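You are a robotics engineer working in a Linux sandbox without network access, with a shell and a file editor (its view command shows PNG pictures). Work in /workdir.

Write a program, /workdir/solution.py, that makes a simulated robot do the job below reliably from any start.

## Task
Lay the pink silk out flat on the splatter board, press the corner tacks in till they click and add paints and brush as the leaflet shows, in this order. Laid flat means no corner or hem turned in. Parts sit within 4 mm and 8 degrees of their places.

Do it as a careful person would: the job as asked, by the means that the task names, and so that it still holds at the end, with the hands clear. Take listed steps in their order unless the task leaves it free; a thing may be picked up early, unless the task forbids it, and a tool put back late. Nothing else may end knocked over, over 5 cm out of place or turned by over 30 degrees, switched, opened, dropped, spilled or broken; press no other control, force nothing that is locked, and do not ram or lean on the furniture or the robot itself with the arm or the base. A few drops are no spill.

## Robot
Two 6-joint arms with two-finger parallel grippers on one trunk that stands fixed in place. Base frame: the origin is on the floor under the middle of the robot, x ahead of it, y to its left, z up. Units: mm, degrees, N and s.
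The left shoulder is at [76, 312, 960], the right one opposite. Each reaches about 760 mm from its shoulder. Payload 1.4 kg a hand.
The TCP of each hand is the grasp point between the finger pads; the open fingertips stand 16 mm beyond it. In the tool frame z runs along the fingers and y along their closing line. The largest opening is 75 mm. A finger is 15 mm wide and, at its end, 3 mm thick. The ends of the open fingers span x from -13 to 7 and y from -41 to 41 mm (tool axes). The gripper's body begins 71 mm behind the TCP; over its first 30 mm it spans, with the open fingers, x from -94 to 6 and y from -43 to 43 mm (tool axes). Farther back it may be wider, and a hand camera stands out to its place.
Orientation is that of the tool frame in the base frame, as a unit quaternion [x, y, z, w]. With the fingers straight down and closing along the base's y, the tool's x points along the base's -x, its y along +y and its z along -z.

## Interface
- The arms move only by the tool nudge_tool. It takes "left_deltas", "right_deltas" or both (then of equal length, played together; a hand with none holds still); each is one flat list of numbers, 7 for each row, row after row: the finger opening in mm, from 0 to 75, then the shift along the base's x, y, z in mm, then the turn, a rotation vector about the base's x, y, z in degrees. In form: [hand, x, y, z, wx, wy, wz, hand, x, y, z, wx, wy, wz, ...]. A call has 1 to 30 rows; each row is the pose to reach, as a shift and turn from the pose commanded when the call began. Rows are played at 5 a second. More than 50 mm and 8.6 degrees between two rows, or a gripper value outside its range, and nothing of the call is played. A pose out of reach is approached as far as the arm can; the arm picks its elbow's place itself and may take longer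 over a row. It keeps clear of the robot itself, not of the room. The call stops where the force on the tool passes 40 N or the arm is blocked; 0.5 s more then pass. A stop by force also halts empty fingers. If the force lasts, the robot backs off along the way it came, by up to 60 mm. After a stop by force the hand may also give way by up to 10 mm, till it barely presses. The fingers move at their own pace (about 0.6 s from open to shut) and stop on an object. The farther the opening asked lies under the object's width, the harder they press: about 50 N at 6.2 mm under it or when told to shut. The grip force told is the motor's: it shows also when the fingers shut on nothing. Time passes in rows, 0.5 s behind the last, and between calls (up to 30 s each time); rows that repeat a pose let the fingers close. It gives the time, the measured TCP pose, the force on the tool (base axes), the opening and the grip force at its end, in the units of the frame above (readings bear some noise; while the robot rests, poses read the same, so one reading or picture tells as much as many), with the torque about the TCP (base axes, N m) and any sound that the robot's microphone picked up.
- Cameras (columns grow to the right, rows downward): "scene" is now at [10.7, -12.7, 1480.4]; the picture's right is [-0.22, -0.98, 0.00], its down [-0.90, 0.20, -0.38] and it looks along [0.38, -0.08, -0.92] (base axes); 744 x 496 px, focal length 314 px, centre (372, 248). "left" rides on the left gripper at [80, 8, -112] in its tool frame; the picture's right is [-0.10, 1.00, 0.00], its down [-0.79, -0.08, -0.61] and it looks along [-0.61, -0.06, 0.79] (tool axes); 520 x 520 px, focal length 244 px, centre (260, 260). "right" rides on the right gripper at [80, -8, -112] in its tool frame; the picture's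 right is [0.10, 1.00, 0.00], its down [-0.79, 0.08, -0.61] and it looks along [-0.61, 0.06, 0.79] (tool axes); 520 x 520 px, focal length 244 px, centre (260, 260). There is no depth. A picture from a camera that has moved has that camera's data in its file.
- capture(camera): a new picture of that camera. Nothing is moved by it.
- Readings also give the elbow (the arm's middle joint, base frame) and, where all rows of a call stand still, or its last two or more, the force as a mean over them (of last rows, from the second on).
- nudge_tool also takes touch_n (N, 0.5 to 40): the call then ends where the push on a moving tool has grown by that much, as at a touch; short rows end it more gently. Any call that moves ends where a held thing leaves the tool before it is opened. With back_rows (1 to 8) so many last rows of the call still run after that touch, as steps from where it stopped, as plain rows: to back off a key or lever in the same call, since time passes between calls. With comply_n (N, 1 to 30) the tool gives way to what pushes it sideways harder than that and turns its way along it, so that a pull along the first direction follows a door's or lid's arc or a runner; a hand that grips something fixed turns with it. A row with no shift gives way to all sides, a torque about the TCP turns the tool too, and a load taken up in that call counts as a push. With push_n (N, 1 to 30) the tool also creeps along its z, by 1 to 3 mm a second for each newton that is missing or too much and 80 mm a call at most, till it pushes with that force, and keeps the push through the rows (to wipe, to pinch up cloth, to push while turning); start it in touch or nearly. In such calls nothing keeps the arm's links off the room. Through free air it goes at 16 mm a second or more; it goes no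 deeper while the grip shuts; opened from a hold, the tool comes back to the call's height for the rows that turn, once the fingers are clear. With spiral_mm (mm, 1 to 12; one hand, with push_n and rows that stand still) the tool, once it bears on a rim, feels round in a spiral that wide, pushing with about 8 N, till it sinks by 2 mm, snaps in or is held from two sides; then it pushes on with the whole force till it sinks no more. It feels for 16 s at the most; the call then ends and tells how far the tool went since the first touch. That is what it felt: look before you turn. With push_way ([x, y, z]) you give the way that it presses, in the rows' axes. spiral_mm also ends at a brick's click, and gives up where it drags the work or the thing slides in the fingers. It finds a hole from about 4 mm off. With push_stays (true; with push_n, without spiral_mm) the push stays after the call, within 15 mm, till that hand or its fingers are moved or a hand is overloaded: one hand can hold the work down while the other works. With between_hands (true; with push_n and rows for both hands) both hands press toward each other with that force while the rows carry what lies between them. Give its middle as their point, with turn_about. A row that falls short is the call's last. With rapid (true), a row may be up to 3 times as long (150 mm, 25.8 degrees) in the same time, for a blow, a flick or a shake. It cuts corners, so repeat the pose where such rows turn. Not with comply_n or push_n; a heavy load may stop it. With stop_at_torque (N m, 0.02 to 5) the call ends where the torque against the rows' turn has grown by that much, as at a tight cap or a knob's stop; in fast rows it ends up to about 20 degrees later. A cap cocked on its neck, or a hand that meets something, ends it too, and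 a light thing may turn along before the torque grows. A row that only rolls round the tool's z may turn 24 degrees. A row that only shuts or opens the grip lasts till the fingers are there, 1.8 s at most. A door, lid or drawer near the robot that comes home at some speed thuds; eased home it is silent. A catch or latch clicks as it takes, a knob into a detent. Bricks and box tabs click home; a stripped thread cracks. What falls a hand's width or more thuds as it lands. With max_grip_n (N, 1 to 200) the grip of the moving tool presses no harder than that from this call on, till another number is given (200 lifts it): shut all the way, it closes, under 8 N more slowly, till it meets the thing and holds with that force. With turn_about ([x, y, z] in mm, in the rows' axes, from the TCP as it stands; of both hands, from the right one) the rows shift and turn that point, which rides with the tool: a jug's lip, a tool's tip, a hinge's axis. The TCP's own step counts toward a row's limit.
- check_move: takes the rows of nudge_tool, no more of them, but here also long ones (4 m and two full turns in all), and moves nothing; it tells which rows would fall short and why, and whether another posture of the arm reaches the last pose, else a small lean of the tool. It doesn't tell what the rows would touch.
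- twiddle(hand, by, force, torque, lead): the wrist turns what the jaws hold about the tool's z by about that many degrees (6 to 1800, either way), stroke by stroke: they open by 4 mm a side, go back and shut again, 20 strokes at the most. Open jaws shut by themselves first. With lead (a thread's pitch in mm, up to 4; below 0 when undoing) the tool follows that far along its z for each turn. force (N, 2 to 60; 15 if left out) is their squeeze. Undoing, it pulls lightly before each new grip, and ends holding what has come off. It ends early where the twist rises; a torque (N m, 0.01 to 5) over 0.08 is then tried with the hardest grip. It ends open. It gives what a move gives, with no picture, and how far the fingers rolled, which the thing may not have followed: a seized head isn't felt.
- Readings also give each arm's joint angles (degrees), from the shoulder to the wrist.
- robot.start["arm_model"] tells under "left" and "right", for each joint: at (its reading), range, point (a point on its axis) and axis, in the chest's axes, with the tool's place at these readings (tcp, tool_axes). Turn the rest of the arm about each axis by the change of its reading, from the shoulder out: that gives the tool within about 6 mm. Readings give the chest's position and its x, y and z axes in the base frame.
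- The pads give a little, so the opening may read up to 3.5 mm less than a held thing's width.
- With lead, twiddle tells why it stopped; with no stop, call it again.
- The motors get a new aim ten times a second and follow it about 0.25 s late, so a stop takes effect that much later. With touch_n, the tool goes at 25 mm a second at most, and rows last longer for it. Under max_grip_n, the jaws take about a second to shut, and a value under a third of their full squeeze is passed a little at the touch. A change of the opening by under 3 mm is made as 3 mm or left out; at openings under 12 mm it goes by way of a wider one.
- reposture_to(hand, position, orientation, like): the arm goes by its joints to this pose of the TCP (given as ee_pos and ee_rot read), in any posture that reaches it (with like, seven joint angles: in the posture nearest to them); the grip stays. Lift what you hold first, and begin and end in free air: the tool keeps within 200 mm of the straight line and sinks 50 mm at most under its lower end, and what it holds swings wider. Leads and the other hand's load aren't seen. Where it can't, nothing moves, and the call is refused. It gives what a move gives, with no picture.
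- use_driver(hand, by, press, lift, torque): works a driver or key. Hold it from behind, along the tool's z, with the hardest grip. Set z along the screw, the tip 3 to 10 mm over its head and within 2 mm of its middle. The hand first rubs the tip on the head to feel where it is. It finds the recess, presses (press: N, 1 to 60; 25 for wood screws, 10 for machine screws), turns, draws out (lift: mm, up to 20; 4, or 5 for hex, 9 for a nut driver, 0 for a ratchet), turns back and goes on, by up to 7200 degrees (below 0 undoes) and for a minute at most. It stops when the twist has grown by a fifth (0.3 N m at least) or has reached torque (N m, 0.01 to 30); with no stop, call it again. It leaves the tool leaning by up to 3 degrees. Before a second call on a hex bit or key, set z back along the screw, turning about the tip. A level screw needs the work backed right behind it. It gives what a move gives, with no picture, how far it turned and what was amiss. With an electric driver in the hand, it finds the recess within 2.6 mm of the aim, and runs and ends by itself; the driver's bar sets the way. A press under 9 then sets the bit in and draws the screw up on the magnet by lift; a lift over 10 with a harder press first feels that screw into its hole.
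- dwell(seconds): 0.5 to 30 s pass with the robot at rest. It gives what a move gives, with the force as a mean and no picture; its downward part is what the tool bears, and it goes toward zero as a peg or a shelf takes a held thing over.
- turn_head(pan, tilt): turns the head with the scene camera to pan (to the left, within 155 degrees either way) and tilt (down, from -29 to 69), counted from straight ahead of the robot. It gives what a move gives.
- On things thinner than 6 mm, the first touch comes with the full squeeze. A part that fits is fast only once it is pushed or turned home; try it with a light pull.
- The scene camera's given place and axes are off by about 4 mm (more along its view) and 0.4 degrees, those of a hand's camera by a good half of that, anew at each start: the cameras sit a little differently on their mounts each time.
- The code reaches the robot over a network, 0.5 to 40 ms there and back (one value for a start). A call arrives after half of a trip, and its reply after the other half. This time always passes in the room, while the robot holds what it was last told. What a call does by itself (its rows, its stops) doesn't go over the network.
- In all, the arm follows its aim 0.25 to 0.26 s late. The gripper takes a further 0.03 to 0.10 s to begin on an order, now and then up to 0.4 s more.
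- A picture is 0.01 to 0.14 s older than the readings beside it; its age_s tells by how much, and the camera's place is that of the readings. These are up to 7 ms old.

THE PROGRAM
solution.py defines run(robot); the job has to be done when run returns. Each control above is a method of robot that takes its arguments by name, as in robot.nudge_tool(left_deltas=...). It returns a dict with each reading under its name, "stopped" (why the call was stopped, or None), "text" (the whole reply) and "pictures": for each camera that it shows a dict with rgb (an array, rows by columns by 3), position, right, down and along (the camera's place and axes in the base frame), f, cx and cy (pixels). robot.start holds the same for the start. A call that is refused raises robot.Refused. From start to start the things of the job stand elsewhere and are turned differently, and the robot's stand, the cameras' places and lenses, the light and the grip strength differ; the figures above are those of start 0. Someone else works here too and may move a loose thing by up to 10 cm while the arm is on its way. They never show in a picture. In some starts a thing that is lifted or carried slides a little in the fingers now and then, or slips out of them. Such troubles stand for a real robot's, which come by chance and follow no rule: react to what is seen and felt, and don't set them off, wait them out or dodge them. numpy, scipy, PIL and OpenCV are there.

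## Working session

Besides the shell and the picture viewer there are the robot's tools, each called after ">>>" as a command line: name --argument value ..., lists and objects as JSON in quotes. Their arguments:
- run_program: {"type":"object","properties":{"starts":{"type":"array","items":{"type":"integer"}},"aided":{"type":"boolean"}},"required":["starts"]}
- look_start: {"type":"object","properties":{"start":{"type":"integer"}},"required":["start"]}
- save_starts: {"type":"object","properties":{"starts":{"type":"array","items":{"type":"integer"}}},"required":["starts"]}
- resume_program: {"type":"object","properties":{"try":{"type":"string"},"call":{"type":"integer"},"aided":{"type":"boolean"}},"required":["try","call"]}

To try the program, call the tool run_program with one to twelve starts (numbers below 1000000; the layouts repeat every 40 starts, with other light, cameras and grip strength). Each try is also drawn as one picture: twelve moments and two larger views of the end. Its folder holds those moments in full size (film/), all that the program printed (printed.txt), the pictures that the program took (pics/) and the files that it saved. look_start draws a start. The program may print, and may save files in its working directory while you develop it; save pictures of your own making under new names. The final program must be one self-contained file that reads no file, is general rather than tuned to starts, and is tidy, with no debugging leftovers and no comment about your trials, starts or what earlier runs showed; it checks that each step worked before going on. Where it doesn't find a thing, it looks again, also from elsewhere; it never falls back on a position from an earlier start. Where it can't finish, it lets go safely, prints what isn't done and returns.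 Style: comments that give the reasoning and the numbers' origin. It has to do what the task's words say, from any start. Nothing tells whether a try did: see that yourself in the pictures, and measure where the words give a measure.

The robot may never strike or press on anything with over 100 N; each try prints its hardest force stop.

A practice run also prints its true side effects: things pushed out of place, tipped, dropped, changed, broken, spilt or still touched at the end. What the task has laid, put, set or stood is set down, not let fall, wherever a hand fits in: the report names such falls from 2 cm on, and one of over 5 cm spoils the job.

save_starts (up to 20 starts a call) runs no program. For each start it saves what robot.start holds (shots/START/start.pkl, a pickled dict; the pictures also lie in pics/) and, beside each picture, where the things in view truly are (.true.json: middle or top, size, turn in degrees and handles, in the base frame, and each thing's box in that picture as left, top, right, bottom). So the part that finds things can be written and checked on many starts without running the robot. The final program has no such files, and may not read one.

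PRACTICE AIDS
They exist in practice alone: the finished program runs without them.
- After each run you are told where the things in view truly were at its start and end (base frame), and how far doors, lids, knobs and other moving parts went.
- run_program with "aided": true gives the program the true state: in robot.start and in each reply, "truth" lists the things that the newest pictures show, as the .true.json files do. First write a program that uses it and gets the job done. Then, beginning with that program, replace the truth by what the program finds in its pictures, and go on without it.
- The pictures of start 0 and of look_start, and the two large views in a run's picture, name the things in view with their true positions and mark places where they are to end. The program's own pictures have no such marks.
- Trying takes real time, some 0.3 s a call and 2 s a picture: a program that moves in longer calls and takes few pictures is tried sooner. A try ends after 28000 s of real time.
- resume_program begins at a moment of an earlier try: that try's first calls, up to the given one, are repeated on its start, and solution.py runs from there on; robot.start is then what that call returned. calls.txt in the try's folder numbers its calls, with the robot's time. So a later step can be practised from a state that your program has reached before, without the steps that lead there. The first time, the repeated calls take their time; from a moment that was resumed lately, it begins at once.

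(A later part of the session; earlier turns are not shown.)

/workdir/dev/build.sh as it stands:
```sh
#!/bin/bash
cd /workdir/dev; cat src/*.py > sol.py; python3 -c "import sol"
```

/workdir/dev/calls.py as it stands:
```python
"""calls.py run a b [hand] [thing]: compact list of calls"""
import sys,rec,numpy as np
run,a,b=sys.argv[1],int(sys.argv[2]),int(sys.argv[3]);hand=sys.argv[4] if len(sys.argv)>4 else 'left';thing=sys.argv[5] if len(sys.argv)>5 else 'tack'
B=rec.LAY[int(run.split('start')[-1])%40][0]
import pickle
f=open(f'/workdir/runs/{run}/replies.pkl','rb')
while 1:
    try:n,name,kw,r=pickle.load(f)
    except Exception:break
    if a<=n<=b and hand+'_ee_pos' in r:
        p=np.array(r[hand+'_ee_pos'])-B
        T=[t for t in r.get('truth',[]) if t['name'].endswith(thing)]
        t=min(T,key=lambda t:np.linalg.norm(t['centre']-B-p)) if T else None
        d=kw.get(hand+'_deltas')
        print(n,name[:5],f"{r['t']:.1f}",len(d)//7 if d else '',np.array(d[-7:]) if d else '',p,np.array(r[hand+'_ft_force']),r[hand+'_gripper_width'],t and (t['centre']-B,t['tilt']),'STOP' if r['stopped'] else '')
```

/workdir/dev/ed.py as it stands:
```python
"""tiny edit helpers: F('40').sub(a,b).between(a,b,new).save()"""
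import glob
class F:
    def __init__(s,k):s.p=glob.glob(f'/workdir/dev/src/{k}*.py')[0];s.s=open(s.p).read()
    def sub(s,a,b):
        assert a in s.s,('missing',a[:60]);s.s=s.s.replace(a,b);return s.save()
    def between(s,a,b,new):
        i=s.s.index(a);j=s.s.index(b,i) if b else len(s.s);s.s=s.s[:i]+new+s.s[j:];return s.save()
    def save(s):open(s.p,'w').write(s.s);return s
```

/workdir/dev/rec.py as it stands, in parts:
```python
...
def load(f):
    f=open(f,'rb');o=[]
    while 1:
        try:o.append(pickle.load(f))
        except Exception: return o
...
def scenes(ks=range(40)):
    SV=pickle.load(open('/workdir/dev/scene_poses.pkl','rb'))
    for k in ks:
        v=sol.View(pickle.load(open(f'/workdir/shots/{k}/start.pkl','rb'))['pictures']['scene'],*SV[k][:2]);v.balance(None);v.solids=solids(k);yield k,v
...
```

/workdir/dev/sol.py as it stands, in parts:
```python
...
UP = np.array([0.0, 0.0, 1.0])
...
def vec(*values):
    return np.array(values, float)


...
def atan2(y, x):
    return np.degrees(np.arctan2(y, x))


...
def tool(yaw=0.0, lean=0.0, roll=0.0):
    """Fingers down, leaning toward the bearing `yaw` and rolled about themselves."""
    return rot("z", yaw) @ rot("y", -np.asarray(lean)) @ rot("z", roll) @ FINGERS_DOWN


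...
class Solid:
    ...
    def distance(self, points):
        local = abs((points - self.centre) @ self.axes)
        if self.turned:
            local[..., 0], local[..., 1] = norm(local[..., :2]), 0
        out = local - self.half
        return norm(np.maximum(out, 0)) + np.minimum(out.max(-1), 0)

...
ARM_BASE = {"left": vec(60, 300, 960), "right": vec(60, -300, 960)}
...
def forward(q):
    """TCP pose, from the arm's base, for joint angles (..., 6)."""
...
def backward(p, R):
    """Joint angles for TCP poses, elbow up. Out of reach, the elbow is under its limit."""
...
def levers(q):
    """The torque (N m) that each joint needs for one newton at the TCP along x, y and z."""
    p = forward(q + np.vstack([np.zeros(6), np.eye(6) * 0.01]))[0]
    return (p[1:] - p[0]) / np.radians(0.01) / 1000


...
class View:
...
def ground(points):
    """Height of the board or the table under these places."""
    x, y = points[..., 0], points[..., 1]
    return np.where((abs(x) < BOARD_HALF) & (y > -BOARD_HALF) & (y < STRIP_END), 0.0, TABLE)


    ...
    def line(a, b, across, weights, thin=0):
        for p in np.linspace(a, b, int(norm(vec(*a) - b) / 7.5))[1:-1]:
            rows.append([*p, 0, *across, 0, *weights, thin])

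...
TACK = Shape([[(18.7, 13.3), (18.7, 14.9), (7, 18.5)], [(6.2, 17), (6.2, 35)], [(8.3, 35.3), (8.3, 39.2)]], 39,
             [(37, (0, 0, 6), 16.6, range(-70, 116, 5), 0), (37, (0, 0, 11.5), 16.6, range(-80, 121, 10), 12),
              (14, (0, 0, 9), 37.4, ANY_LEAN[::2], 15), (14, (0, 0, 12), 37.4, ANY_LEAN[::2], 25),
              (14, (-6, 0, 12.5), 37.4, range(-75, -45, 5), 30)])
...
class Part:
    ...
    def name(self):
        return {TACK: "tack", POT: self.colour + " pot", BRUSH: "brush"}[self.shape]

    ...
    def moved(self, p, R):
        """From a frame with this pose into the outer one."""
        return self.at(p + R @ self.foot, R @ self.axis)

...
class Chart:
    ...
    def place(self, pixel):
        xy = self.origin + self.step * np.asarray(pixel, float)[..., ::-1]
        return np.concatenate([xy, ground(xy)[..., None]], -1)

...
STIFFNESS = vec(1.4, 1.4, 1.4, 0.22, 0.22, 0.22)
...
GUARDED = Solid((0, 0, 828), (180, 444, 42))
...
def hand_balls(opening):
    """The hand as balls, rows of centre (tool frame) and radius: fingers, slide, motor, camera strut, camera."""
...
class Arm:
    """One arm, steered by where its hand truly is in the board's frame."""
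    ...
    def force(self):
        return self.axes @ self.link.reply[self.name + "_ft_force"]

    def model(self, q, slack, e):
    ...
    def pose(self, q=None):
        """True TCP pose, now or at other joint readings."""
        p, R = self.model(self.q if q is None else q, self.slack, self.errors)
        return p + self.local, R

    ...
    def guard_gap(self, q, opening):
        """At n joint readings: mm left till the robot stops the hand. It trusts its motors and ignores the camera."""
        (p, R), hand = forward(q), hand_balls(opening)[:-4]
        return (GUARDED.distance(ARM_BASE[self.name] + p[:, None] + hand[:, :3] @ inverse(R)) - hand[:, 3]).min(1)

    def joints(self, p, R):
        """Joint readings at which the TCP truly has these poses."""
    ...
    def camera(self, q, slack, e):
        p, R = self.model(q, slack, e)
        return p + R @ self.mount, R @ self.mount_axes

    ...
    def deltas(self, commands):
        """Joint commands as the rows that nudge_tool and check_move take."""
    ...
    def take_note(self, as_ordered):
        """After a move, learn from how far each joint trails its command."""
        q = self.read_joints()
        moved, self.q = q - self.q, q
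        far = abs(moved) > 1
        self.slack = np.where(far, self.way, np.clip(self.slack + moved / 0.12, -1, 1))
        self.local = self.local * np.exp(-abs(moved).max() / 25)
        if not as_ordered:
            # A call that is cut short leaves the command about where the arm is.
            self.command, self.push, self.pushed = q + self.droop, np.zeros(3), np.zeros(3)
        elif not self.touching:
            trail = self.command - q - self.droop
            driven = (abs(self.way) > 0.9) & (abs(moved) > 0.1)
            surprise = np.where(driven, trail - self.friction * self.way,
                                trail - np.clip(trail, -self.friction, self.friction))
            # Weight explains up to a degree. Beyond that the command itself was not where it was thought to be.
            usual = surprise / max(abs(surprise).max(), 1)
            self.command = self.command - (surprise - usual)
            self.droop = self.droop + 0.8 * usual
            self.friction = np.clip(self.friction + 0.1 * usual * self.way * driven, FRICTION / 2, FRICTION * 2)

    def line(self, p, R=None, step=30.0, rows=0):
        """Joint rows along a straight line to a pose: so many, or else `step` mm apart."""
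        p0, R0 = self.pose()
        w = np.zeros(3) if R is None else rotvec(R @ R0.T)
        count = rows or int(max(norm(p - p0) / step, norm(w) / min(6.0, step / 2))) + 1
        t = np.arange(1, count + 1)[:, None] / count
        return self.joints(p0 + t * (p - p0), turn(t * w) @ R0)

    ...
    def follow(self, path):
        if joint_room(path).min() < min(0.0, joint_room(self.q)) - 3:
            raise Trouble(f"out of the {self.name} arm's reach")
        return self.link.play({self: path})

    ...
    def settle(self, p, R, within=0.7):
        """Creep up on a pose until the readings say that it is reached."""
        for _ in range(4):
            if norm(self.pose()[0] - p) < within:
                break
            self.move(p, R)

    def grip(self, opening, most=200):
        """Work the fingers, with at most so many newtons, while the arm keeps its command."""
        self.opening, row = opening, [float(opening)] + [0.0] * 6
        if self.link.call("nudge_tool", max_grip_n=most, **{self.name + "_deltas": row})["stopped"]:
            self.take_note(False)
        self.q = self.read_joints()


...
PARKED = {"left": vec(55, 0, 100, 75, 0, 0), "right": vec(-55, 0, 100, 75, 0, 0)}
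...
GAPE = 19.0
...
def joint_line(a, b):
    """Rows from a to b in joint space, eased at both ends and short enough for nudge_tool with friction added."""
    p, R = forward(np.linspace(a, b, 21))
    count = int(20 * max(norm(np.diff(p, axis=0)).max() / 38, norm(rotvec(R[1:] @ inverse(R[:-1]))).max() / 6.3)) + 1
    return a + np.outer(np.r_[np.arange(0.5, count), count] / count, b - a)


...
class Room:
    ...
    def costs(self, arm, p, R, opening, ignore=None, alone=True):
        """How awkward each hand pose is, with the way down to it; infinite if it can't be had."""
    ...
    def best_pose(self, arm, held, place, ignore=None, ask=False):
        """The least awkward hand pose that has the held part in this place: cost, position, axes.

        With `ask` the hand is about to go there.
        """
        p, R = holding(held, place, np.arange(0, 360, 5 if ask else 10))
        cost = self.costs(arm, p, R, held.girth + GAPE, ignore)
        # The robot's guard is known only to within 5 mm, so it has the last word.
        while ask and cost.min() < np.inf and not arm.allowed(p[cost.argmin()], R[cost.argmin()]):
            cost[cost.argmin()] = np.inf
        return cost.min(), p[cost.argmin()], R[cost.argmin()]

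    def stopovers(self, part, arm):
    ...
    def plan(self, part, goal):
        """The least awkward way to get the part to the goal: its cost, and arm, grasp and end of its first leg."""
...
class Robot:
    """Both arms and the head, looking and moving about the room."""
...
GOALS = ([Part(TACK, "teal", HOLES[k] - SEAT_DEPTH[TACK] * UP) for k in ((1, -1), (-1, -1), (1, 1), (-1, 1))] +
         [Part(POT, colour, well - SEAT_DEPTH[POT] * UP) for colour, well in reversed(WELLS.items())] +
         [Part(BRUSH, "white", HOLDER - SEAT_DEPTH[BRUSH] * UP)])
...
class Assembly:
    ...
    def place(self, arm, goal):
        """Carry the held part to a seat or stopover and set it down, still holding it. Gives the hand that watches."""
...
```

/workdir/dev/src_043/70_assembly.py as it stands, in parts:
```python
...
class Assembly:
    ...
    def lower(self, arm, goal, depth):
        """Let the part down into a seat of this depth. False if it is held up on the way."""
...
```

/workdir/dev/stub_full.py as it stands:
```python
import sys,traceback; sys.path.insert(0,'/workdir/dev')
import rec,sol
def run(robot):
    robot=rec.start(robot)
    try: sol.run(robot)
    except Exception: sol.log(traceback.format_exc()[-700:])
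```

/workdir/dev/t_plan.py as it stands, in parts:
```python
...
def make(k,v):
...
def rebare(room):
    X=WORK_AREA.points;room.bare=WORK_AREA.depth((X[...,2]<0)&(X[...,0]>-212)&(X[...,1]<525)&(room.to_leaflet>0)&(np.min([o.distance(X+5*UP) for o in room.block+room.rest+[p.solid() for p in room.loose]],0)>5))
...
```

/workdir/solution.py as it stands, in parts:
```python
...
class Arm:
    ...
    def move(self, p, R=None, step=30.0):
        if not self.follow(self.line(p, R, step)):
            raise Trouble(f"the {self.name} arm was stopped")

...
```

```bash
cd /workdir/dev && python3 calls.py 044_start515 358 370 left tack; for r in 041_start90 044_start404 044_start414; do grep -B1 -A2 'out of reach' ../runs/$r/out.txt | cut -c1-220 | head -12; echo; done
```

```text
358 nudge 540.1 2 [ 0.  -0.5  1.  11.4 -0.2  0.1 -0. ] [-132.2  -95.9   50.8] [-0.2  0.9  0. ] 15.5 (array([-130.,  -94.,   25.]), 0) 
359 nudge 540.8 1 [ 0.  -0.1 -0.4 -4.4 -0.4 -0.1 -0. ] [-131.3  -97.9   49.1] [ 0.2 -1.1 -0.8] 15.5 (array([-130.,  -96.,   23.]), 1) 
360 nudge 542.0 3 [  0.   -2.2   5.7 -22.    1.8   0.5  -0. ] [-132.4  -96.8   36.6] [-0.7  0.2  0.5] 15.5 (array([-131.,  -95.,   11.]), 1) 
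361 nudge 542.7 1 [ 0.  -0.8 -0.2 -5.5  0.1 -0.3 -0.1] [-132.1  -96.9   34.3] [ 0.2 -2.3  5.1] 15.5 (array([-131.,  -95.,    9.]), 1) 
362 nudge 543.9 3 [  0.   -1.2  10.4 -20.2   2.7   0.1  -0. ] [-133.6  -96.8   32.9] [-0.3  1.1  8.8] 15.5 (array([-131.,  -95.,    9.]), 1) 
363 nudge 545.0 3 [  0.   -2.9   2.3 -11.3   1.1  -0.   -0.4] [-134.6  -97.1   32.2] [-0.2  0.1 11.1] 15.5 (array([-131.,  -95.,    9.]), 1) 
364 nudge 545.8 3 [  0.    0.7   9.4 -11.6   1.8   0.3   0.7] [-134.6  -97.1   32.1] [-0.8  1.6 11.8] 15.5 (array([-131.,  -95.,    9.]), 1) 
365 nudge 546.5 2 [ 0.   0.3  1.3 -3.9  0.3  0.3  0.4] [-134.6  -97.1   32.2] [-1.2  0.8 10.8] 15.5 (array([-131.,  -95.,    9.]), 1) 
366 nudge 547.3 1 [35.6  0.   0.   0.   0.   0.   0. ] [-134.2  -95.6   24.3] [-0.6  0.2  1.1] 35.5 (array([-131.,  -95.,    8.]), 0) STOP
367 nudge 548.7 4 [35.6  3.9 -1.  38.2 -1.2 -0.7 -0. ] [-132.5  -93.1   49.8] [ 0.7  0.7 -1.7] 35.5 (array([-131.,  -95.,    8.]), 0) 
368 nudge 549.7 2 [35.6 -0.9  0.6 25.2 -0.1  0.3 -0. ] [-131.5  -92.9   76.2] [-0.5  1.4 -0.5] 35.5 (array([-131.,  -95.,    8.]), 0) 
[313 457s] gripped 15.4 [-0.9  0.6 -1. ] <tack [ -6.2 361.1  -0.4] tilt 0@-156 q0.95 err [ 0.8 -0.9 -0.4] t1>
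  [318] None right hand out of reach, approached as far as the arm can: row 17 (row 17: the arm would meet the robot's body; short by 11.0 mm and 4.0 degrees)
  [319] None right hand out of reach, approached as far as the arm can: row 1 (row 1: the arm would meet the robot's body; short by 10.0 mm and 4.0 degrees)
  [320] None right hand out of reach, approached as far as the arm can: row 2 (row 2: the arm would meet the robot's body; short by 4.0 mm and 5.0 degrees)
  [321] None right hand out of reach, approached as far as the arm can: row 2 (row 2: the arm would meet the robot's body; short by 6.0 mm and 7.0 degrees)
[322 470s] held <tack [-135.6  -95.5   63. ] tilt 2@85 q0.84 err [-0.6  0.5  0. ] t1> 15.4 1
[324 472s] held <tack [-130.4  -94.6   32.1] tilt 1@135 q0.92 err [-0.4  0.4  0.1] t2> 15.4 1

[358 562s] gripped 15.4 [ 1.1 -0.3  1.4] <tack [174.1 481.2   1.1] tilt 2@-164 q1.00 err [-0.9 -0.8  1.1] t2>
  [363] None right hand out of reach, approached as far as the arm can: row 13 (row 13: the arm would meet the robot's body; short by 7.0 mm and 2.0 degrees)
  [364] None right hand out of reach, approached as far as the arm can: row 1 (row 1: the arm would meet the robot's body; short by 10.0 mm and 3.0 degrees)
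[368 575s] held <tack [-133.   -97.8   57.5] tilt 3@-99 q0.85 err [ 0.   0.2 -0.5] t3> 15.4 2
[371 577s] held <tack [-130.1  -93.    30.8] tilt 0@-144 q0.76 err [-0.1  0.  -0.2] t1> 15.4 2

[344 561s] gripped 15.5 [-0.8 -0.1  0.4] <tack [-66.2 496.8   0.2] tilt 1@-161 q0.98 err [-0.2  0.8  0.2] t1>
  [349] None right hand out of reach, approached as far as the arm can: row 13 (row 13: the arm would meet the robot's body; short by 7.0 mm and 2.0 degrees)
  [350] None right hand out of reach, approached as far as the arm can: row 1 (row 1: the arm would meet the robot's body; short by 10.0 mm and 3.0 degrees)
[354 574s] held <tack [-136.8  -99.3   61.5] tilt 1@141 q0.88 err [0.2 0.7 0.5] t0> 15.8 2
[357 576s] held <tack [-132.3  -92.2   30.5] tilt 1@148 q0.84 err [-0.3 -0.2  0.5] t1> 15.8 2
```

```bash
cd /workdir/dev && cat t_plan.py; sed -n 135,196p src/10_geometry.py; grep -n 'class Solid' -A22 src/10_geometry.py; grep -n 'def ground' -A8 src/*.py
```

```text
import sys,time;sys.path.insert(0,'/workdir/dev')
import rec,sol,pickle,cv2
from sol import *
class L:pass
AX=pickle.load(open('/workdir/dev/tackaxes.pkl','rb'));ERR=pickle.load(open('/workdir/dev/errs.pkl','rb'))
def make(k,v):
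    B,T=rec.LAY[k];l=L();l.reply=pickle.load(open(f'/workdir/shots/{k}/start.pkl','rb'))
    arms=[Arm(l,n) for n in HANDS]
    for j,a in enumerate(arms):
        a.base=a.base-B;a.errors=ERR[(k+5*j)%12].copy()
        q=backward(vec(230,a.side*280,780)-ARM_BASE[a.name],tool(0,-10,0));a.errors[SEAT]-=a.pose(q)[0]+B-(230+2,a.side*280,780+2)
    room=Room(arms);room.mask(v);room.chart([v])
    for a in arms:a.q=PARKED[a.name]
    for t in T:
        n=t['name']
        if 'centre' not in t:continue
        c=vec(*t['centre'])-B
        if 'pot' in n:room.loose.append(Part(POT,n.split()[0],c-20*UP))
        if n=='silk tack':ax=sin(t['tilt'])*heading(AX.get((k,tuple(t['centre'])),0))+cos(t['tilt'])*UP;room.loose.append(Part(TACK,'teal',c-19.5*ax,ax))
        if 'white' in n:ax=heading(t['yaw']+90);room.loose.append(Part(BRUSH,'white',c-81*ax,ax));room.note_rest(room.loose[-1])
        if 'block' in n:room.seen=room.block;room.block=[Solid(c,(55,55,9),rot('z',t['yaw']))]
    room.to_leaflet=np.float32(Solid((400,40-50*(k in(17,32)),0),(215,210,500)).distance(WORK_AREA.points))
    return room
def rebare(room):
    X=WORK_AREA.points;room.bare=WORK_AREA.depth((X[...,2]<0)&(X[...,0]>-212)&(X[...,1]<525)&(room.to_leaflet>0)&(np.min([o.distance(X+5*UP) for o in room.block+room.rest+[p.solid() for p in room.loose]],0)>5))
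if __name__=='__main__':
  for k,v in rec.scenes([int(a) for a in sys.argv[1:]] or range(40)):
    room=make(k,v);s='';t0=time.time();rebare(room)
    for goal in GOALS:
        parts=[p for p in room.loose if p.name==goal.name]
        if not parts: s+=' |none';continue
        part=parts[0] if len(parts)==1 else min(parts,key=lambda p:room.plan(p,goal)[0])
        s+=' |'+part.colour[:3]*(part.shape is not TACK)
        for leg in range(3):
            c,arm,held,to=room.plan(part,goal)
            if c==np.inf:s+=f' XXXX{(part.centre+rec.LAY[k][0])[:2].round()}';break
            s+=f' {arm.name[0]}{atan2(-held.axis[0],-held.axis[2]):.0f}'+'D'*(held.girth==37.4)+(f'({c:.0f})' if leg==0 else '')
            room.loose.remove(part);part=to;room.loose.append(part)
            if to is goal:break
        room.loose.remove(part);room.placed.append(goal)
    print(k,f'{time.time()-t0:.0f}s',s,flush=True)
# the joints are counted as: swing, shoulder, elbow, wrist pitch, wrist yaw, roll.

FINGERS_DOWN = np.diag([-1.0, 1.0, -1.0])
ARM_BASE = {"left": vec(60, 300, 960), "right": vec(60, -300, 960)}
SHOULDER_OUT, UPPER_ARM, FOREARM, WRIST_LINK = 20.0, 264.0, 252.24, 74.0
FOREARM_KINK = 13.76
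WRIST_TO_TCP = vec(44, 0, 166.3)
# The elbow's low end is not its stop: nearly stretched, the arm cannot be steered.
JOINT_LOW = vec(-120, -60, 24, -88, -88, -118)
JOINT_HIGH = vec(120, 118, 165, 88, 88, 118)


def link_angles(q):
    """Forward lean from the upright of upper arm, forearm and wrist link."""
    return q[..., 1], q[..., 1] + q[..., 2] - FOREARM_KINK, q[..., 1] + q[..., 2] + q[..., 3]


def forward(q):
    """TCP pose, from the arm's base, for joint angles (..., 6)."""
    a, b, c = link_angles(q)
    out = SHOULDER_OUT + UPPER_ARM * sin(a) + FOREARM * sin(b) + WRIST_LINK * sin(c)
    up = UPPER_ARM * cos(a) + FOREARM * cos(b) + WRIST_LINK * cos(c)
    wrist = np.stack([out * cos(q[..., 0]), out * sin(q[..., 0]), up], -1)
    R = rot("z", q[..., 0]) @ rot("y", c - 180) @ rot("x", q[..., 4]) @ rot("z", q[..., 5]) @ FINGERS_DOWN
    return wrist + R @ WRIST_TO_TCP, R


def backward(p, R):
    """Joint angles for TCP poses, elbow up. Out of reach, the elbow is under its limit."""
    wrist = p - R @ WRIST_TO_TCP
    swing = bearing(wrist)
    M = rot("z", -swing) @ R @ FINGERS_DOWN
    pitch = atan2(M[..., 0, 2], M[..., 2, 2]) + 180
    yaw = np.degrees(np.arcsin(np.clip(-M[..., 1, 2], -1, 1)))
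    out = norm(wrist[..., :2]) - SHOULDER_OUT - WRIST_LINK * sin(pitch)
    up = wrist[..., 2] - WRIST_LINK * cos(pitch)
    spread = (out ** 2 + up ** 2 - UPPER_ARM ** 2 - FOREARM ** 2) / (2 * UPPER_ARM * FOREARM)
    bend = np.degrees(np.arccos(np.clip(spread, -1, 1)))
    shoulder = atan2(out, up) - atan2(FOREARM * sin(bend), UPPER_ARM + FOREARM * cos(bend))
    elbow = bend + FOREARM_KINK
    return np.stack([swing, shoulder, elbow, pitch - shoulder - elbow, yaw, atan2(M[..., 1, 0], M[..., 1, 1])], -1)


def levers(q):
    """The torque (N m) that each joint needs for one newton at the TCP along x, y and z."""
    p = forward(q + np.vstack([np.zeros(6), np.eye(6) * 0.01]))[0]
    return (p[1:] - p[0]) / np.radians(0.01) / 1000


def joint_room(q):
    """Degrees left to the nearest joint limit."""
    return np.minimum(q - JOINT_LOW, JOINT_HIGH - q).min(-1)


def gravity_load(q):
    """Rough share of the arm's weight that bends each joint: its lever, scaled to about 1."""
    a, b, c = link_angles(q)
    hand = (WRIST_LINK + 60 * cos(q[..., 4])) * sin(c)
    fore = FOREARM * sin(b) + hand / 2
    return np.stack([0 * a, (1.3 * UPPER_ARM * sin(a) + fore) / 500, fore / 250, hand / 100, sin(q[..., 4]), 0 * a], -1)


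113:class Solid:
114-    """A box with these half sizes or, if `turned`, a cylinder about its z."""
115-
116-    def __init__(self, centre, half, axes=np.eye(3), turned=False):
117-        self.centre, self.half, self.axes, self.turned = vec(*centre), vec(*half), axes, turned
118-
119-    def distance(self, points):
120-        local = abs((points - self.centre) @ self.axes)
121-        if self.turned:
122-            local[..., 0], local[..., 1] = norm(local[..., :2]), 0
123-        out = local - self.half
124-        return norm(np.maximum(out, 0)) + np.minimum(out.max(-1), 0)
125-
126-    def corners(self):
127-        local = grid((-1, 1), (-1, 1), (-1, 1))
128-        if self.turned:
129-            local = np.vstack([heading(np.arange(0, 360, 30)) + end * UP for end in (-1, 1)])
130-        return self.centre + (local * self.half) @ self.axes.T
131-
132-
133-# -------------------------------------------------------------- kinematics
134-# Link sizes are those of robot.start["arm_model"]. Both arms are alike when
135-# the joints are counted as: swing, shoulder, elbow, wrist pitch, wrist yaw, roll.
src/20_board.py:139:def ground(points):
src/20_board.py-140-    """Height of the board or the table under these places."""
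src/20_board.py-141-    x, y = points[..., 0], points[..., 1]
src/20_board.py-142-    return np.where((abs(x) < BOARD_HALF) & (y > -BOARD_HALF) & (y < STRIP_END), 0.0, TABLE)
src/20_board.py-143-
src/20_board.py-144-
src/20_board.py-145-def board_edges():
src/20_board.py-146-    """Rows of: point, direction across the edge, RGB weights of the step there, 1 for a thin dark line."""
src/20_board.py-147-    rows, grey = [], (0.58, 0.58, 0.58)
```

```bash
cd /workdir/dev && cat > t_guard.py <<'EOF'
import sys
from t_plan import *
for k,v in rec.scenes([int(a) for a in sys.argv[1:]]):
    room=make(k,v);s='';rebare(room)
    for goal in GOALS[:4]:
        parts=[p for p in room.loose if p.name==goal.name]
        part=parts[0] if len(parts)==1 else min(parts,key=lambda p:room.plan(p,goal)[0])
        s+=' |'
        for leg in range(3):
            c,arm,held,to=room.plan(part,goal)
            if c==np.inf:s+=' XXXX';break
            s+=f' {arm.name[0]}{atan2(-held.axis[0],-held.axis[2]):.0f}({c:.0f})'
            room.loose.remove(part);part=to;room.loose.append(part)
            if to is goal:
                _,p,R=room.best_pose(arm,held,goal,goal);q=arm.joints(p,R)
                g=arm.guard_gap(np.array([q+levers(q)@(-f*UP)/STIFFNESS for f in (0,15,20,25)]+[arm.joints(p-60*UP,R)]),held.girth)
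                s+=f' {g.round().astype(int)}';break
        room.loose.remove(part);room.placed.append(goal)
    print(k,s,flush=True)
EOF
timeout 500 python3 t_guard.py 26 29 35 37 16 8 2 9
```

```text
26  | r45(4) [205 169 156 138 201] | l0(5) [35 33 32 31 34] | l40(4) [228 196 181 166 225] | l0(5) [25 25 24 24 24]
29  | r45(4) [200 159 145 126 195] | l-25(9) [14 16 13 16 22] | r45(4) [200 165 149 132 195] | l-15(7) [23 35 37 39 35]
35  | r45(4) [201 164 151 134 196] | l0(4) [23 18 17 15 20] | l40(5) [217 185 170 155 213] | l-75(75) r-25(8) [24 48 54 60 47]
37  | l40(4) [218 188 175 163 214] | l0(5) [25 20 19 17 23] | l40(4) [216 182 167 151 212] | l0(5) [23 20 19 17 22]
16  | l50(4) [252 212 201 192 248] | l20(4) [31 14  9  5 24] | r45(5) [256 216 199 183 254] | l-10(5) [60 60 60 59 59]
8  | l45(4) [249 215 202 192 244] | l10(3) [30 18 15 11 27] | l40(6) [259 225 210 193 254] | l-40(7) [ 67  90  98 105  91]
2  | r45(4) [255 217 198 180 252] | l10(2) [49 41 38 35 48] | l45(5) [266 230 213 195 264] | l5(4) [47 42 40 38 46]
9  | r45(4) [262 226 210 193 259] | l45(4) [40 16  8 -1 37] | l40(5) [268 234 218 202 265] | l-40(7) [ 72  88  95 101  92]
```

```bash
cd /workdir/dev && grep -l 'pressed.*False' ../runs/0[34]*/out.txt | while read f; do echo $f; grep -B1 'pressed.*False' $f | cut -c1-170 | head -4; done 2>/dev/null | head -50
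python3 - <<'EOF'
import rec,sol
from sol import *
rep={r[0]:r for r in rec.load('/workdir/runs/044_start515/replies.pkl') if 355<r[0]<370}
class L:pass
for n in (361,362,363,364,365):
    l=L();l.reply=rep[n][3];a=Arm(l,'left');q=a.q;f=vec(*l.reply['left_ft_force'])
    c=q-levers(q)@f/STIFFNESS
    print(n,q,f,a.guard_gap(np.array([q,c]+[q+levers(q)@(-F*UP)/STIFFNESS for F in (12,15,18,25)]),15), forward(c)[0]+ARM_BASE['left'])
EOF
```

```text
../runs/031_start48/out.txt
[426 594s] down [ 1.1 -0.4 -0.8] [0.5 0.8 3.8] <tack [-129.7   94.5    8.2] tilt 1@165 q0.00 err [ 1.3 -0.5 -0.8] t1>
[434 603s] pressed 30 [-2.3 -0.6 31.1] False <tack [-128.7   96.4    1.3] tilt 2@-157 q0.00 err [ 2.3  0.4 -7.7] t0>
../runs/031_start75/out.txt
  [265] None left hand out of reach, approached as far as the arm can: row 1 (row 1: the arm would meet the robot's body; short by 3.0 mm and 0.0 degrees)
[265 377s] pressed 15 [ 1.  -1.2 11.9] False <tack [-132.7  -94.6    6.5] tilt 0@-142 q0.00 err [-1.7  0.4 -2.5] t0>
../runs/034_start115/out.txt
  [534] None left hand out of reach, approached as far as the arm can: row 3 (row 3: the arm would meet the robot's body; short by 5.0 mm and 1.0 degrees)
[534 818s] pressed 12 [ 0.3 -0.5 12.8] False <tack [-132.   -94.1    6.8] tilt 0@-95 q0.00 err [-1.   0.9 -2.2] t0>
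../runs/034_start66/out.txt
  [430] None left hand out of reach, approached as far as the arm can: row 1 (row 1: the arm would meet the robot's body; short by 4.0 mm and 0.0 degrees)
[430 635s] pressed 15 [-1.   1.5 11. ] False <tack [-131.1  -94.1    7.4] tilt 0@-89 q0.00 err [-0.1  0.9 -1.6] t1>
../runs/044_start408/out.txt
  [330] stopped in row 3 (left hand): the arm was blocked (hand on something outside); the commanded pose is now the measured one stopped in row 3 (left hand): the arm wa
[330 464s] pressed 36 [0.9 0.9 6.8] False <tack [-137.7   94.1   17.4] tilt 4@-15 q0.00 err [-2.7 -0.9 -1.6] t3>
../runs/044_start515/out.txt
  [364] None left hand out of reach, approached as far as the arm can: row 1 (row 1: the arm would meet the robot's body; short by 7.0 mm and 1.0 degrees)
[364 546s] pressed 15 [-0.8  1.6 11.8] False <tack [-131.5  -94.1    6.1] tilt 0@-87 q0.00 err [-0.5  0.9 -2.9] t1>
361 [-65.2  55.4  65.6  57.6  -0.5  61.6] [ 0.2 -2.3  5.1] [25.4 21.3 21.4 20.5 19.6 17. ] [ 214.3 -114.6  775.3]
362 [-65.4  55.4  66.1  57.2  -0.4  61.6] [-0.3  1.1  8.8] [23.4 22.  19.6 18.7 17.8 15.3] [ 217.  -128.7  766.6]
363 [-65.5  55.6  65.8  57.4  -0.4  61.5] [-0.2  0.1 11.1] [22.2 19.7 18.7 17.8 16.9 14.4] [ 214.3 -118.9  757.6]
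364 [-65.5  55.7  65.6  57.6  -0.3  61.5] [-0.8  1.6 11.8] [22.1 22.6 18.6 17.8 16.8 14.4] [ 218.4 -127.3  757.2]
365 [-65.5  55.7  65.6  57.6  -0.3  61.5] [-1.2  0.8 10.8] [22.1 24.1 18.6 17.8 16.8 14.4] [ 220.2 -124.5  759.4]
```

```bash
cd /workdir && cat > dev/exp_guard2.py <<'EOF'
import sys; sys.path.insert(0,'/workdir/dev')
import sol
from sol import *
def run(robot):
    rb=sol.Robot(robot)
    for a in rb.arms:a.follow(joint_line(a.q,PARKED[a.name]))
    a=rb.left;a.grip(15);a.opening=15
    def txt(q0,q):
        rows=a.deltas(np.vstack([np.linspace(a.command,q0,9)[1:],q]))
        return robot.check_move(left_deltas=rows)['text']
    for y in (-137,53):
      for yaw,lean in ((-4,0),(-25,0),(-45,0),(20,0),(-4,-15),(-4,10)):
        R=tool(yaw,lean,0);p=vec(215,y,792)-ARM_BASE['left']
        q0=backward(p+50*UP,R);q=backward(p,R)
        lo,hi=0,64
        for _ in range(6):
            m=(lo+hi)/2;t=txt(q0,q+levers(q)@(-m*UP)/STIFFNESS)
            if '9' in t.split('(')[0]:hi=m;why=t
            else:lo=m
        c=q+levers(q)@(-hi*UP)/STIFFNESS;P,RR=forward(c);P=P+ARM_BASE['left']
        b=hand_balls(15);g=GUARDED.distance(P+b[:,:3]@RR.T)-b[:,3]
        print(y,yaw,lean,'N',hi,'tcp',P.round(),'cam',(P+RR@vec(86,0,-120)).round(),'hand',g[:-4].min().round(),g[-4:].round(),why.split('(')[1][:60] if hi<64 else '')
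EOF
cp dev/exp_guard2.py solution.py
```

```text
(no output)
```

>>> run_program --starts '[35]' --aided true

```text
start 35: the program ran to its end; ended at 10 s after 75 calls; force stops 0; side effects: none; picture: runs/046_start35/film.png
truly, at the start (base frame, mm): pink silk middle [313.0, -341.0, 757.0], its own corners [[339.0, -279.0, 740.0], [352.0, -409.0, 740.0], [243.0, -441.0, 740.0], [247.0, -228.0, 742.0]], 43% lying open; splatter board top [350.0, -40.0, 760.0], turned -90.0 degrees; red paint pot middle [375.0, 296.0, 760.0], turned 99.0 degrees; blue paint pot middle [524.0, 359.0, 760.0], turned -112.0 degrees; black paint pot middle [180.0, 433.0, 760.0], turned 143.0 degrees; yellow paint pot middle [461.0, 272.0, 760.0], turned -41.0 degrees; white splatter brush middle [432.0, 416.0, 754.0], turned -95.0 degrees; silk tack middle [332.0, 221.0, 759.0], turned -142.0 degrees; silk tack middle [335.0, 365.0, 759.0], turned 1.0 degrees; silk tack middle [184.0, 204.0, 758.0], turned -93.0 degrees; silk tack middle [258.0, 429.0, 759.0], turned -44.0 degrees; tack block middle [240.0, 305.0, 749.0], turned -90.0 degrees; brush rest middle [426.0, 417.0, 747.0], turned -95.0 degrees
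truly, at the end (base frame, mm): pink silk middle [313.0, -341.0, 757.0], its own corners [[339.0, -279.0, 740.0], [352.0, -409.0, 740.0], [243.0, -441.0, 740.0], [247.0, -228.0, 742.0]], 43% lying open; splatter board top [350.0, -40.0, 760.0], turned -90.0 degrees; red paint pot middle [375.0, 296.0, 760.0], turned 99.0 degrees; blue paint pot middle [524.0, 359.0, 760.0], turned -112.0 degrees; black paint pot middle [180.0, 433.0, 760.0], turned 143.0 degrees; yellow paint pot middle [461.0, 272.0, 760.0], turned -41.0 degrees; white splatter brush middle [432.0, 416.0, 754.0], turned -95.0 degrees; silk tack middle [332.0, 221.0, 759.0], turned -142.0 degrees; silk tack middle [335.0, 365.0, 759.0], turned 1.0 degrees; silk tack middle [184.0, 204.0, 758.0], turned -93.0 degrees; silk tack middle [258.0, 429.0, 759.0], turned -44.0 degrees; tack block middle [240.0, 305.0, 749.0], turned -90.0 degrees; brush rest middle [426.0, 417.0, 747.0], turned -95.0 degrees
-137 -4 0 N 14.0 tcp [ 213. -114.  749.] cam [ 127. -120.  868.] hand 18.0 [  7.  -9. -21. -20.] row 9: the arm would meet the robot's body; short by 5.0 mm 
-137 -25 0 N 15.0 tcp [ 213. -117.  746.] cam [135. -92. 868.] hand 7.0 [  8. -10. -21. -20.] row 9: the arm would meet the robot's body; short by 5.0 mm 
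-137 -45 0 N 15.0 tcp [ 212. -121.  746.] cam [152. -69. 870.] hand -3.0 [ 11.  -9. -19. -18.] row 9: the arm would meet the robot's body; short by 3.0 mm 
-137 20 0 N 13.0 tcp [ 211. -111.  751.] cam [ 131. -153.  867.] hand 9.0 [  8.  -8. -22. -21.] row 9: the arm would meet the robot's body; short by 6.0 mm 
-137 -4 -15 N 17.0 tcp [ 222. -118.  734.] cam [ 162. -126.  868.] hand 43.0 [ 40.   7. -21. -20.] row 9: the arm would meet the robot's body; short by 5.0 mm 
-137 -4 10 N 9.0 tcp [ 210. -120.  764.] cam [ 107. -120.  870.] hand 2.0 [ 10.  -2. -20. -19.] row 9: the arm would meet the robot's body; short by 4.0 mm 
53 -4 0 N 33.0 tcp [207.  85. 750.] cam [121.  76. 869.] hand 13.0 [  3.  -8. -21. -19.] row 9: the arm would meet the robot's body; short by 3.0 mm 
53 -25 0 N 35.0 tcp [208.  79. 747.] cam [130. 104. 870.] hand 2.0 [  4.  -9. -20. -19.] row 9: the arm would meet the robot's body; short by 3.0 mm 
53 -45 0 N 36.0 tcp [206.  74. 745.] cam [147. 126. 870.] hand -9.0 [  6.  -9. -19. -19.] row 9: the arm would meet the robot's body; short by 3.0 mm 
53 20 0 N 30.0 tcp [203.  92. 754.] cam [123.  44. 868.] hand 1.0 [  4.  -7. -22. -20.] row 9: the arm would meet the robot's body; short by 4.0 mm 
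53 -4 -15 N 32.0 tcp [235.  66. 738.] cam [165.  62. 868.] hand 51.0 [ 43.   9. -22. -21.] row 9: the arm would meet the robot's body; short by 4.0 mm 
53 -4 10 N 27.0 tcp [194.  91. 760.] cam [ 96.  83. 869.] hand -10.0 [  6.  -4. -21. -19.] row 9: the arm would meet the robot's body; short by 4.0 mm
```

```bash
cd /workdir && cp dev/solution_043.py solution.py && cat runs/046_start35/printed.txt
```

```text
-137 -4 0 N 14.0 tcp [ 213. -114.  749.] cam [ 127. -120.  868.] hand 18.0 [  7.  -9. -21. -20.] row 9: the arm would meet the robot's body; short by 5.0 mm 
-137 -25 0 N 15.0 tcp [ 213. -117.  746.] cam [135. -92. 868.] hand 7.0 [  8. -10. -21. -20.] row 9: the arm would meet the robot's body; short by 5.0 mm 
-137 -45 0 N 15.0 tcp [ 212. -121.  746.] cam [152. -69. 870.] hand -3.0 [ 11.  -9. -19. -18.] row 9: the arm would meet the robot's body; short by 3.0 mm 
-137 20 0 N 13.0 tcp [ 211. -111.  751.] cam [ 131. -153.  867.] hand 9.0 [  8.  -8. -22. -21.] row 9: the arm would meet the robot's body; short by 6.0 mm 
-137 -4 -15 N 17.0 tcp [ 222. -118.  734.] cam [ 162. -126.  868.] hand 43.0 [ 40.   7. -21. -20.] row 9: the arm would meet the robot's body; short by 5.0 mm 
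-137 -4 10 N 9.0 tcp [ 210. -120.  764.] cam [ 107. -120.  870.] hand 2.0 [ 10.  -2. -20. -19.] row 9: the arm would meet the robot's body; short by 4.0 mm 
53 -4 0 N 33.0 tcp [207.  85. 750.] cam [121.  76. 869.] hand 13.0 [  3.  -8. -21. -19.] row 9: the arm would meet the robot's body; short by 3.0 mm 
53 -25 0 N 35.0 tcp [208.  79. 747.] cam [130. 104. 870.] hand 2.0 [  4.  -9. -20. -19.] row 9: the arm would meet the robot's body; short by 3.0 mm 
53 -45 0 N 36.0 tcp [206.  74. 745.] cam [147. 126. 870.] hand -9.0 [  6.  -9. -19. -19.] row 9: the arm would meet the robot's body; short by 3.0 mm 
53 20 0 N 30.0 tcp [203.  92. 754.] cam [123.  44. 868.] hand 1.0 [  4.  -7. -22. -20.] row 9: the arm would meet the robot's body; short by 4.0 mm 
53 -4 -15 N 32.0 tcp [235.  66. 738.] cam [165.  62. 868.] hand 51.0 [ 43.   9. -22. -21.] row 9: the arm would meet the robot's body; short by 4.0 mm 
53 -4 10 N 27.0 tcp [194.  91. 760.] cam [ 96.  83. 869.] hand -10.0 [  6.  -4. -21. -19.] row 9: the arm would meet the robot's body; short by 4.0 mm 
```

```bash
cd /workdir/dev && ./o 045_start75 200 8; python3 calls.py 045_start75 $(grep 'down' ../runs/045_start75/out.txt | tail -1 | sed -E 's/^\[([0-9]+).*/\1/' | awk '{print $1-4, $1+4}') left tack
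```

```text
== 045_start75
[46 86s] examined 2 <tack [-166. 244.1 -2.5] tilt 42@168 q0.81 err [-0. 0.1 -0.5] t44> [0.3 0.5 0.5]
[46 86s] plan 118.43 left -60.0 [-6. 0. 12.5] [96. 384. -4.] [-0.3 -0.5 0.8]
[49 99s] before pick <tack [-166.4 243.9 -2.5] tilt 42@168 q0.97 err [-0.4 -0.1 -0.5] t44> [-0.4 -0.2 0.1]
[56 105s] gripped 36.4 [-0.7 0.5 1.1] <tack [-166.4 243.9 -2.5] tilt 42@168 q0.79 err [-0.4 -0.1 -0.5] t44>
[65 119s] held <tack [100.2 386.6 42.3] tilt 38@-119 q0.71 err [0.2 -0.4 -4.7] t38> 36.4 2
[68 121s] held <tack [96.5 384.2 9.5] tilt 35@-120 q0.59 err [0.5 -0.8 -2.5] t36> 36.4 2
[76 128s] down [-1.1 1.6 -0.5] [-2.3 -0.4 0.2] <tack [94.9 385.8 -4.6] tilt 35@-119 q0.00 err [0.9 -0.2 -2.6] t36>
[81 132s] end <tack [96. 384. -4.] tilt 35@-120 q0.00 err [6. -3. 19.] t0>
72 nudge 124.9 1 [ 0.  -3.7 -0.4  2.5  0.6  0.6  0.1] [ 93.2 385.1   9.1] [ 2.8  1.8 -0.8] 36.4 (array([ 93., 384.,  -2.]), 35) 
73 nudge 125.7 1 [ 0.   1.8  3.6  4.7  0.1 -0.1  0.5] [ 91.9 386.4  10.9] [ 0.1 -0.9 -0.3] 36.4 (array([ 92., 384.,   0.]), 35) 
74 nudge 126.8 3 [ 0.   2.2  0.4  5.8  0.3 -0.8 -0.9] [ 94.4 387.1  15.2] [ 0.6 -0.2 -1.5] 36.4 (array([ 95., 385.,   4.]), 36) 
75 nudge 127.5 1 [  0.   -4.   -3.3 -12.3  -0.2   1.2   0.2] [ 94.6 386.9  10.9] [-1.6  0.1 -0.1] 36.4 (array([ 95., 385.,   1.]), 36) 
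76 nudge 128.2 1 [ 0.  -0.1  1.9 -6.1  0.7  0.2 -0.7] [ 93.4 387.8   8.4] [-2.3 -0.4  0.2] 36.4 (array([ 94., 386.,  -2.]), 36) 
77 nudge 129.1 2 [ 0.   2.2  0.4 10.3  0.1 -0.7  0.1] [ 94.2 387.9  11.2] [-1.1 -0.7 -0.4] 36.4 (array([ 94., 387.,   0.]), 36) 
78 nudge 130.1 1 [56.4  0.   0.   0.   0.   0.   0. ] [ 94.2 388.1  11. ] [0.6 0.8 0. ] 56.4 (array([ 91., 387., -18.]), 0) 
79 nudge 131.2 3 [56.4 -0.5  5.9 30.6  0.2 -0.4  0.3] [ 92.7 389.9  38.3] [ 1.4 -0.1 -0.6] 56.4 (array([ 91., 387., -23.]), 0) 
80 nudge 131.9 1 [56.4 -2.4  1.9 24.7  0.1  0.  -0. ] [ 90.8 391.7  63.2] [ 0.2 -0.5 -0.6] 56.4 (array([ 90., 387., -23.]), 0) 
```

```bash
cd /workdir/dev && python3 - <<'EOF'
from ed import F
F('10').sub('''    p = forward(q + np.vstack([np.zeros(6), np.eye(6) * 0.01]))[0]
    return (p[1:] - p[0]) / np.radians(0.01) / 1000
''','''    p = forward(q[..., None, :] + np.vstack([np.zeros(6), np.eye(6) * 0.01]))[0]
    return (p[..., 1:, :] - p[..., :1, :]) / np.radians(0.01) / 1000
''')
F('40').sub('''        """At n joint readings: mm left till the robot stops the hand. It trusts its motors and ignores the camera."""
        (p, R), hand = forward(q), hand_balls(opening)[:-4]
''','''        """At n joint commands: mm left till the robot stops the hand. It takes the camera and its strut for a line."""
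        (p, R), hand = forward(q), hand_balls(opening)
        hand[-4:, 3] = 0
''').sub('''            # A call that is cut short leaves the command about where the arm is.
            self.command, self.push, self.pushed = q + self.droop, np.zeros(3), np.zeros(3)
''','''            # A call that is cut short leaves the command about where the arm is, or as far on as it still pushes.
            self.push, self.pushed = np.zeros(3), -self.force * self.touching
            self.command = q + self.droop + levers(q) @ self.pushed / STIFFNESS
''').sub('''        return self.axes @ self.link.reply[self.name + "_ft_force"]
''','''        return vec(*self.link.reply[self.name + "_ft_force"])
''')
F('50').sub('''        cost = self.costs(arm, p, R, held.girth + GAPE, ignore)
''','''        cost = self.costs(arm, p, R, held.girth + GAPE, ignore)
        if held.shape is TACK and ground(place.foot) == 0:
            # The robot's guard goes by the command, which lies far beyond the hand while it presses with 24 N.
            q = arm.joints(p, R)
            cost += np.clip(3 - arm.guard_gap(q - 24 * levers(q) @ UP / STIFFNESS, held.girth), 0, 40) / 3
''')
EOF
./build.sh && awk 'length>120' src/*.py; timeout 550 python3 t_guard.py 26 29 35 37 16 8 2 9 27 31 33 15 17 19 34
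```

```text
26  | r45(4) [151  96  78  60 154] | l40(6) [25 13 11  9 16] | l45(4) [159 108  92  76 163] | l0(5) [ 25  25  18  11 -13]
29  | r45(4) [150  87  67  47 152] | l-35(11) [13 12  7  2 29] | r55(6) [151  92  74  57 159] | l-30(7) [19 25 11  7 16]
35  | r45(4) [150  92  73  55 151] | l-25(6) [24 16  5  2 18] | l35(5) [159 118 104  90 158] | l-75(75) r-25(8) [24 25 10  5 14]
37  | l40(4) [155 113 101  89 155] | l-25(7) [26 21 10  8 17] | l45(6) [151  95  76  58 153] | l0(4) [ 23  20  19  15 -18]
16  | l50(4) [228 182 170 159 231] | l20(4) [31 14  9  5 24] | r45(5) [205 151 134 118 207] | l-10(5) [60 38 33 31 31]
8  | l45(4) [201 156 144 134 203] | l10(3) [30 12  9  5 19] | l40(6) [201 149 132 115 201] | l-40(7) [67 83 78 76 85]
2  | r45(4) [202 145 126 107 205] | l10(2) [49 41 38 35 48] | l45(5) [208 153 135 118 210] | l5(4) [47 42 40 38 46]
9  | r45(4) [206 150 132 115 208] | l45(4) [47 24 18 10 40] | l40(5) [206 157 141 125 207] | l-40(7) [72 88 87 82 92]
27  | r45(4) [199 136 115  94 200] | l20(3) [37 26 21 17 36] | r45(4) [198 144 127 110 200] | l0(4) [47 36 32 29 34]
31  | r50(4) [200 135 114  93 204] | l20(4) [33 20 16 11 31] | l40(6) [202 156 140 126 203] | l0(5) [47 27 22 19 24]
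33  | l55(6) [235 191 179 169 242] | l-20(6) [73 48 44 40 56] | l40(6) [206 160 145 130 207] | l0(5) [48 43 41 39 45]
15  | l45(4) [207 163 151 140 209] | l10(3) [38 29 26 22 36] | l45(4) [202 146 127 109 205] | l10(3) [36 26 22 18 35]
17  | r45(4) [199 138 118  98 200] | l10(3) [30  9  6  2 16] | l40(6) [201 149 131 114 201] | l0(5) [43 24 17 12 16]
19  | l50(4) [213 165 152 140 217] | l10(3) [34 18 15 12 24] | l-30(8) [219 187 176 166 219] | l-10(6) [64 43 38 35 33]
34  | r45(4) [200 143 124 105 203] | l10(3) [28  8  5  2 15] | l45(6) [197 140 121 103 199] | l0(5) [42 26 19 14 17]
```

```bash
cd /workdir/dev && python3 - <<'EOF'
from ed import F
F('70').sub('''        log("down", arm.pose()[0] - p, arm.force, arm.held.moved(*arm.pose()))
        return True
''','''        log("down", arm.pose()[0] - p, arm.force, arm.held.moved(*arm.pose()))
        return True

    def bear_on_table(self, arm, p, R):
        """A part's height in the fingers is known to 3 mm, and even from there it would land hard. Aim lower."""
        arm.touching, arm.push = True, 0 * UP
        arm.follow(arm.line(p - 4 * UP, R, step=3))
''').sub('''        arm.settle(vec(*p[:2], arm.pose()[0][2] - 0.5), R, 1.5)
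        arm.touching = True
''','''        if not depth:
            self.bear_on_table(arm, p, R)
            return True
        arm.settle(vec(*p[:2], arm.pose()[0][2] - 0.5), R, 1.5)
        arm.touching = True
''').sub('''                arm.follow(arm.line(p + UP, R, step=4))
''','''                self.bear_on_table(arm, p + 2 * UP, R)
''')
EOF
sed -n '/def lower/,/def press_home/p' src/70_assembly.py
```

```text
    def lower(self, arm, goal, depth):
        """Let the part down into a seat of this depth. False if it is held up on the way."""
        p, R = nearest_hold(arm.held, goal, arm.pose()[1])
        for height in (7, 3):
            arm.move(p + (depth + height) * UP, R, step=3)
        if not depth:
            self.bear_on_table(arm, p, R)
            return True
        arm.settle(vec(*p[:2], arm.pose()[0][2] - 0.5), R, 1.5)
        arm.touching = True
        # The arm gives about 1 mm to the newton, so stages of 8 mm press on a rim only lightly.
        for height in np.linspace(depth, 0, int(depth / 8) + 2)[1:]:
            arm.push = -2 * UP
            arm.follow(arm.line(p + height * UP, R, step=3))  # a stop at the touch is no mishap
            for radius in (2, 3.5, 0):
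                lag = arm.pose()[0][2] - p[2] - height
                if lag < 3:
                    break
                if not radius:
                    return False
                # Friction can hold it on the seat's bevel; stirring lets it slide in.
                log("stir", height, lag, arm.held.moved(*arm.pose()))
                arm.push = -4 * UP
                arm.follow(arm.joints(p + (height + lag - 3) * UP + radius * STIRRING, R))
                arm.follow(arm.line(p + height * UP, R, step=3))
        log("down", arm.pose()[0] - p, arm.force, arm.held.moved(*arm.pose()))
        return True

    def bear_on_table(self, arm, p, R):
        """A part's height in the fingers is known to 3 mm, and even from there it would land hard. Aim lower."""
        arm.touching, arm.push = True, 0 * UP
        arm.follow(arm.line(p - 4 * UP, R, step=3))

    def place(self, arm, goal):
        """Carry the held part to a seat or stopover and set it down, still holding it. Gives the hand that watches."""
        robot, room = self.robot, self.room
        mouth = HOLDER[2] if norm((goal.foot - HOLDER)[:2]) < 5 else ground(goal.foot)
        depth = max(mouth - goal.foot[2], 0)
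        above = goal.at(goal.foot + depth * UP, goal.axis)
        p, R = nearest_hold(arm.held, above, self.pose_for(arm, arm.held, goal)[1])
        robot.travel(arm, arm.joints(p + (HOVER - depth) * UP, R))
        self.check_grip(arm, arm.held)
        watcher = room.other(arm)
        if not robot.look_at(watcher, above.foot + 25 * UP, 240, 0, 45):
            watcher = None
        self.sight_held(arm, goal, watcher)
        for _ in range(4):
            p, R = nearest_hold(arm.held, above, R)
            arm.move(p + 12 * UP, R, step=10)
            arm.touching = False
            self.sight_held(arm, goal, watcher)
            p, R = nearest_hold(arm.held, above, R)
            arm.move(p + 5 * UP, R, step=4)
            arm.settle(p + 2 * UP, R)
            if self.lower(arm, goal, depth):
                self.check_grip(arm, arm.held)
                return watcher
            arm.push = 0 * UP
        arm.move(p + 12 * UP, R, step=10)
        raise Trouble(f"the {goal.name} does not go into its seat")

    def press_home(self, arm, clicks):
```

```bash
cd /workdir/dev && python3 - <<'EOF'
from ed import F
F('70').sub('''        for height in (7, 3):
            arm.move(p + (depth + height) * UP, R, step=3)
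        if not depth:
            self.bear_on_table(arm, p, R)
            return True
''','''        if not depth:
            return self.set_down(arm, p, R)
        for height in (7, 3):
            arm.move(p + (depth + height) * UP, R, step=3)
''').between('''    def bear_on_table''','''    def place(''','').sub('''    def lower(self''','''    def set_down(self, arm, p, R):
        """Go down to this pose and 4 mm on, so that the part surely bears. False if it is held up on the way."""
        arm.touching, arm.push = True, 0 * UP
        arm.follow(arm.line(p - 4 * UP, R, step=3))
        log("set down", arm.pose()[0] - p, arm.force, arm.held.moved(*arm.pose()))
        return arm.pose()[0][2] - p[2] < 5

    def lower(self''').sub('''self.bear_on_table(arm, p + 2 * UP, R)''','''self.set_down(arm, p, R)''')
EOF
./build.sh; awk 'length>120' src/*.py; cd ..; cp dev/stub_full.py solution.py
```

```text
(no output)
```

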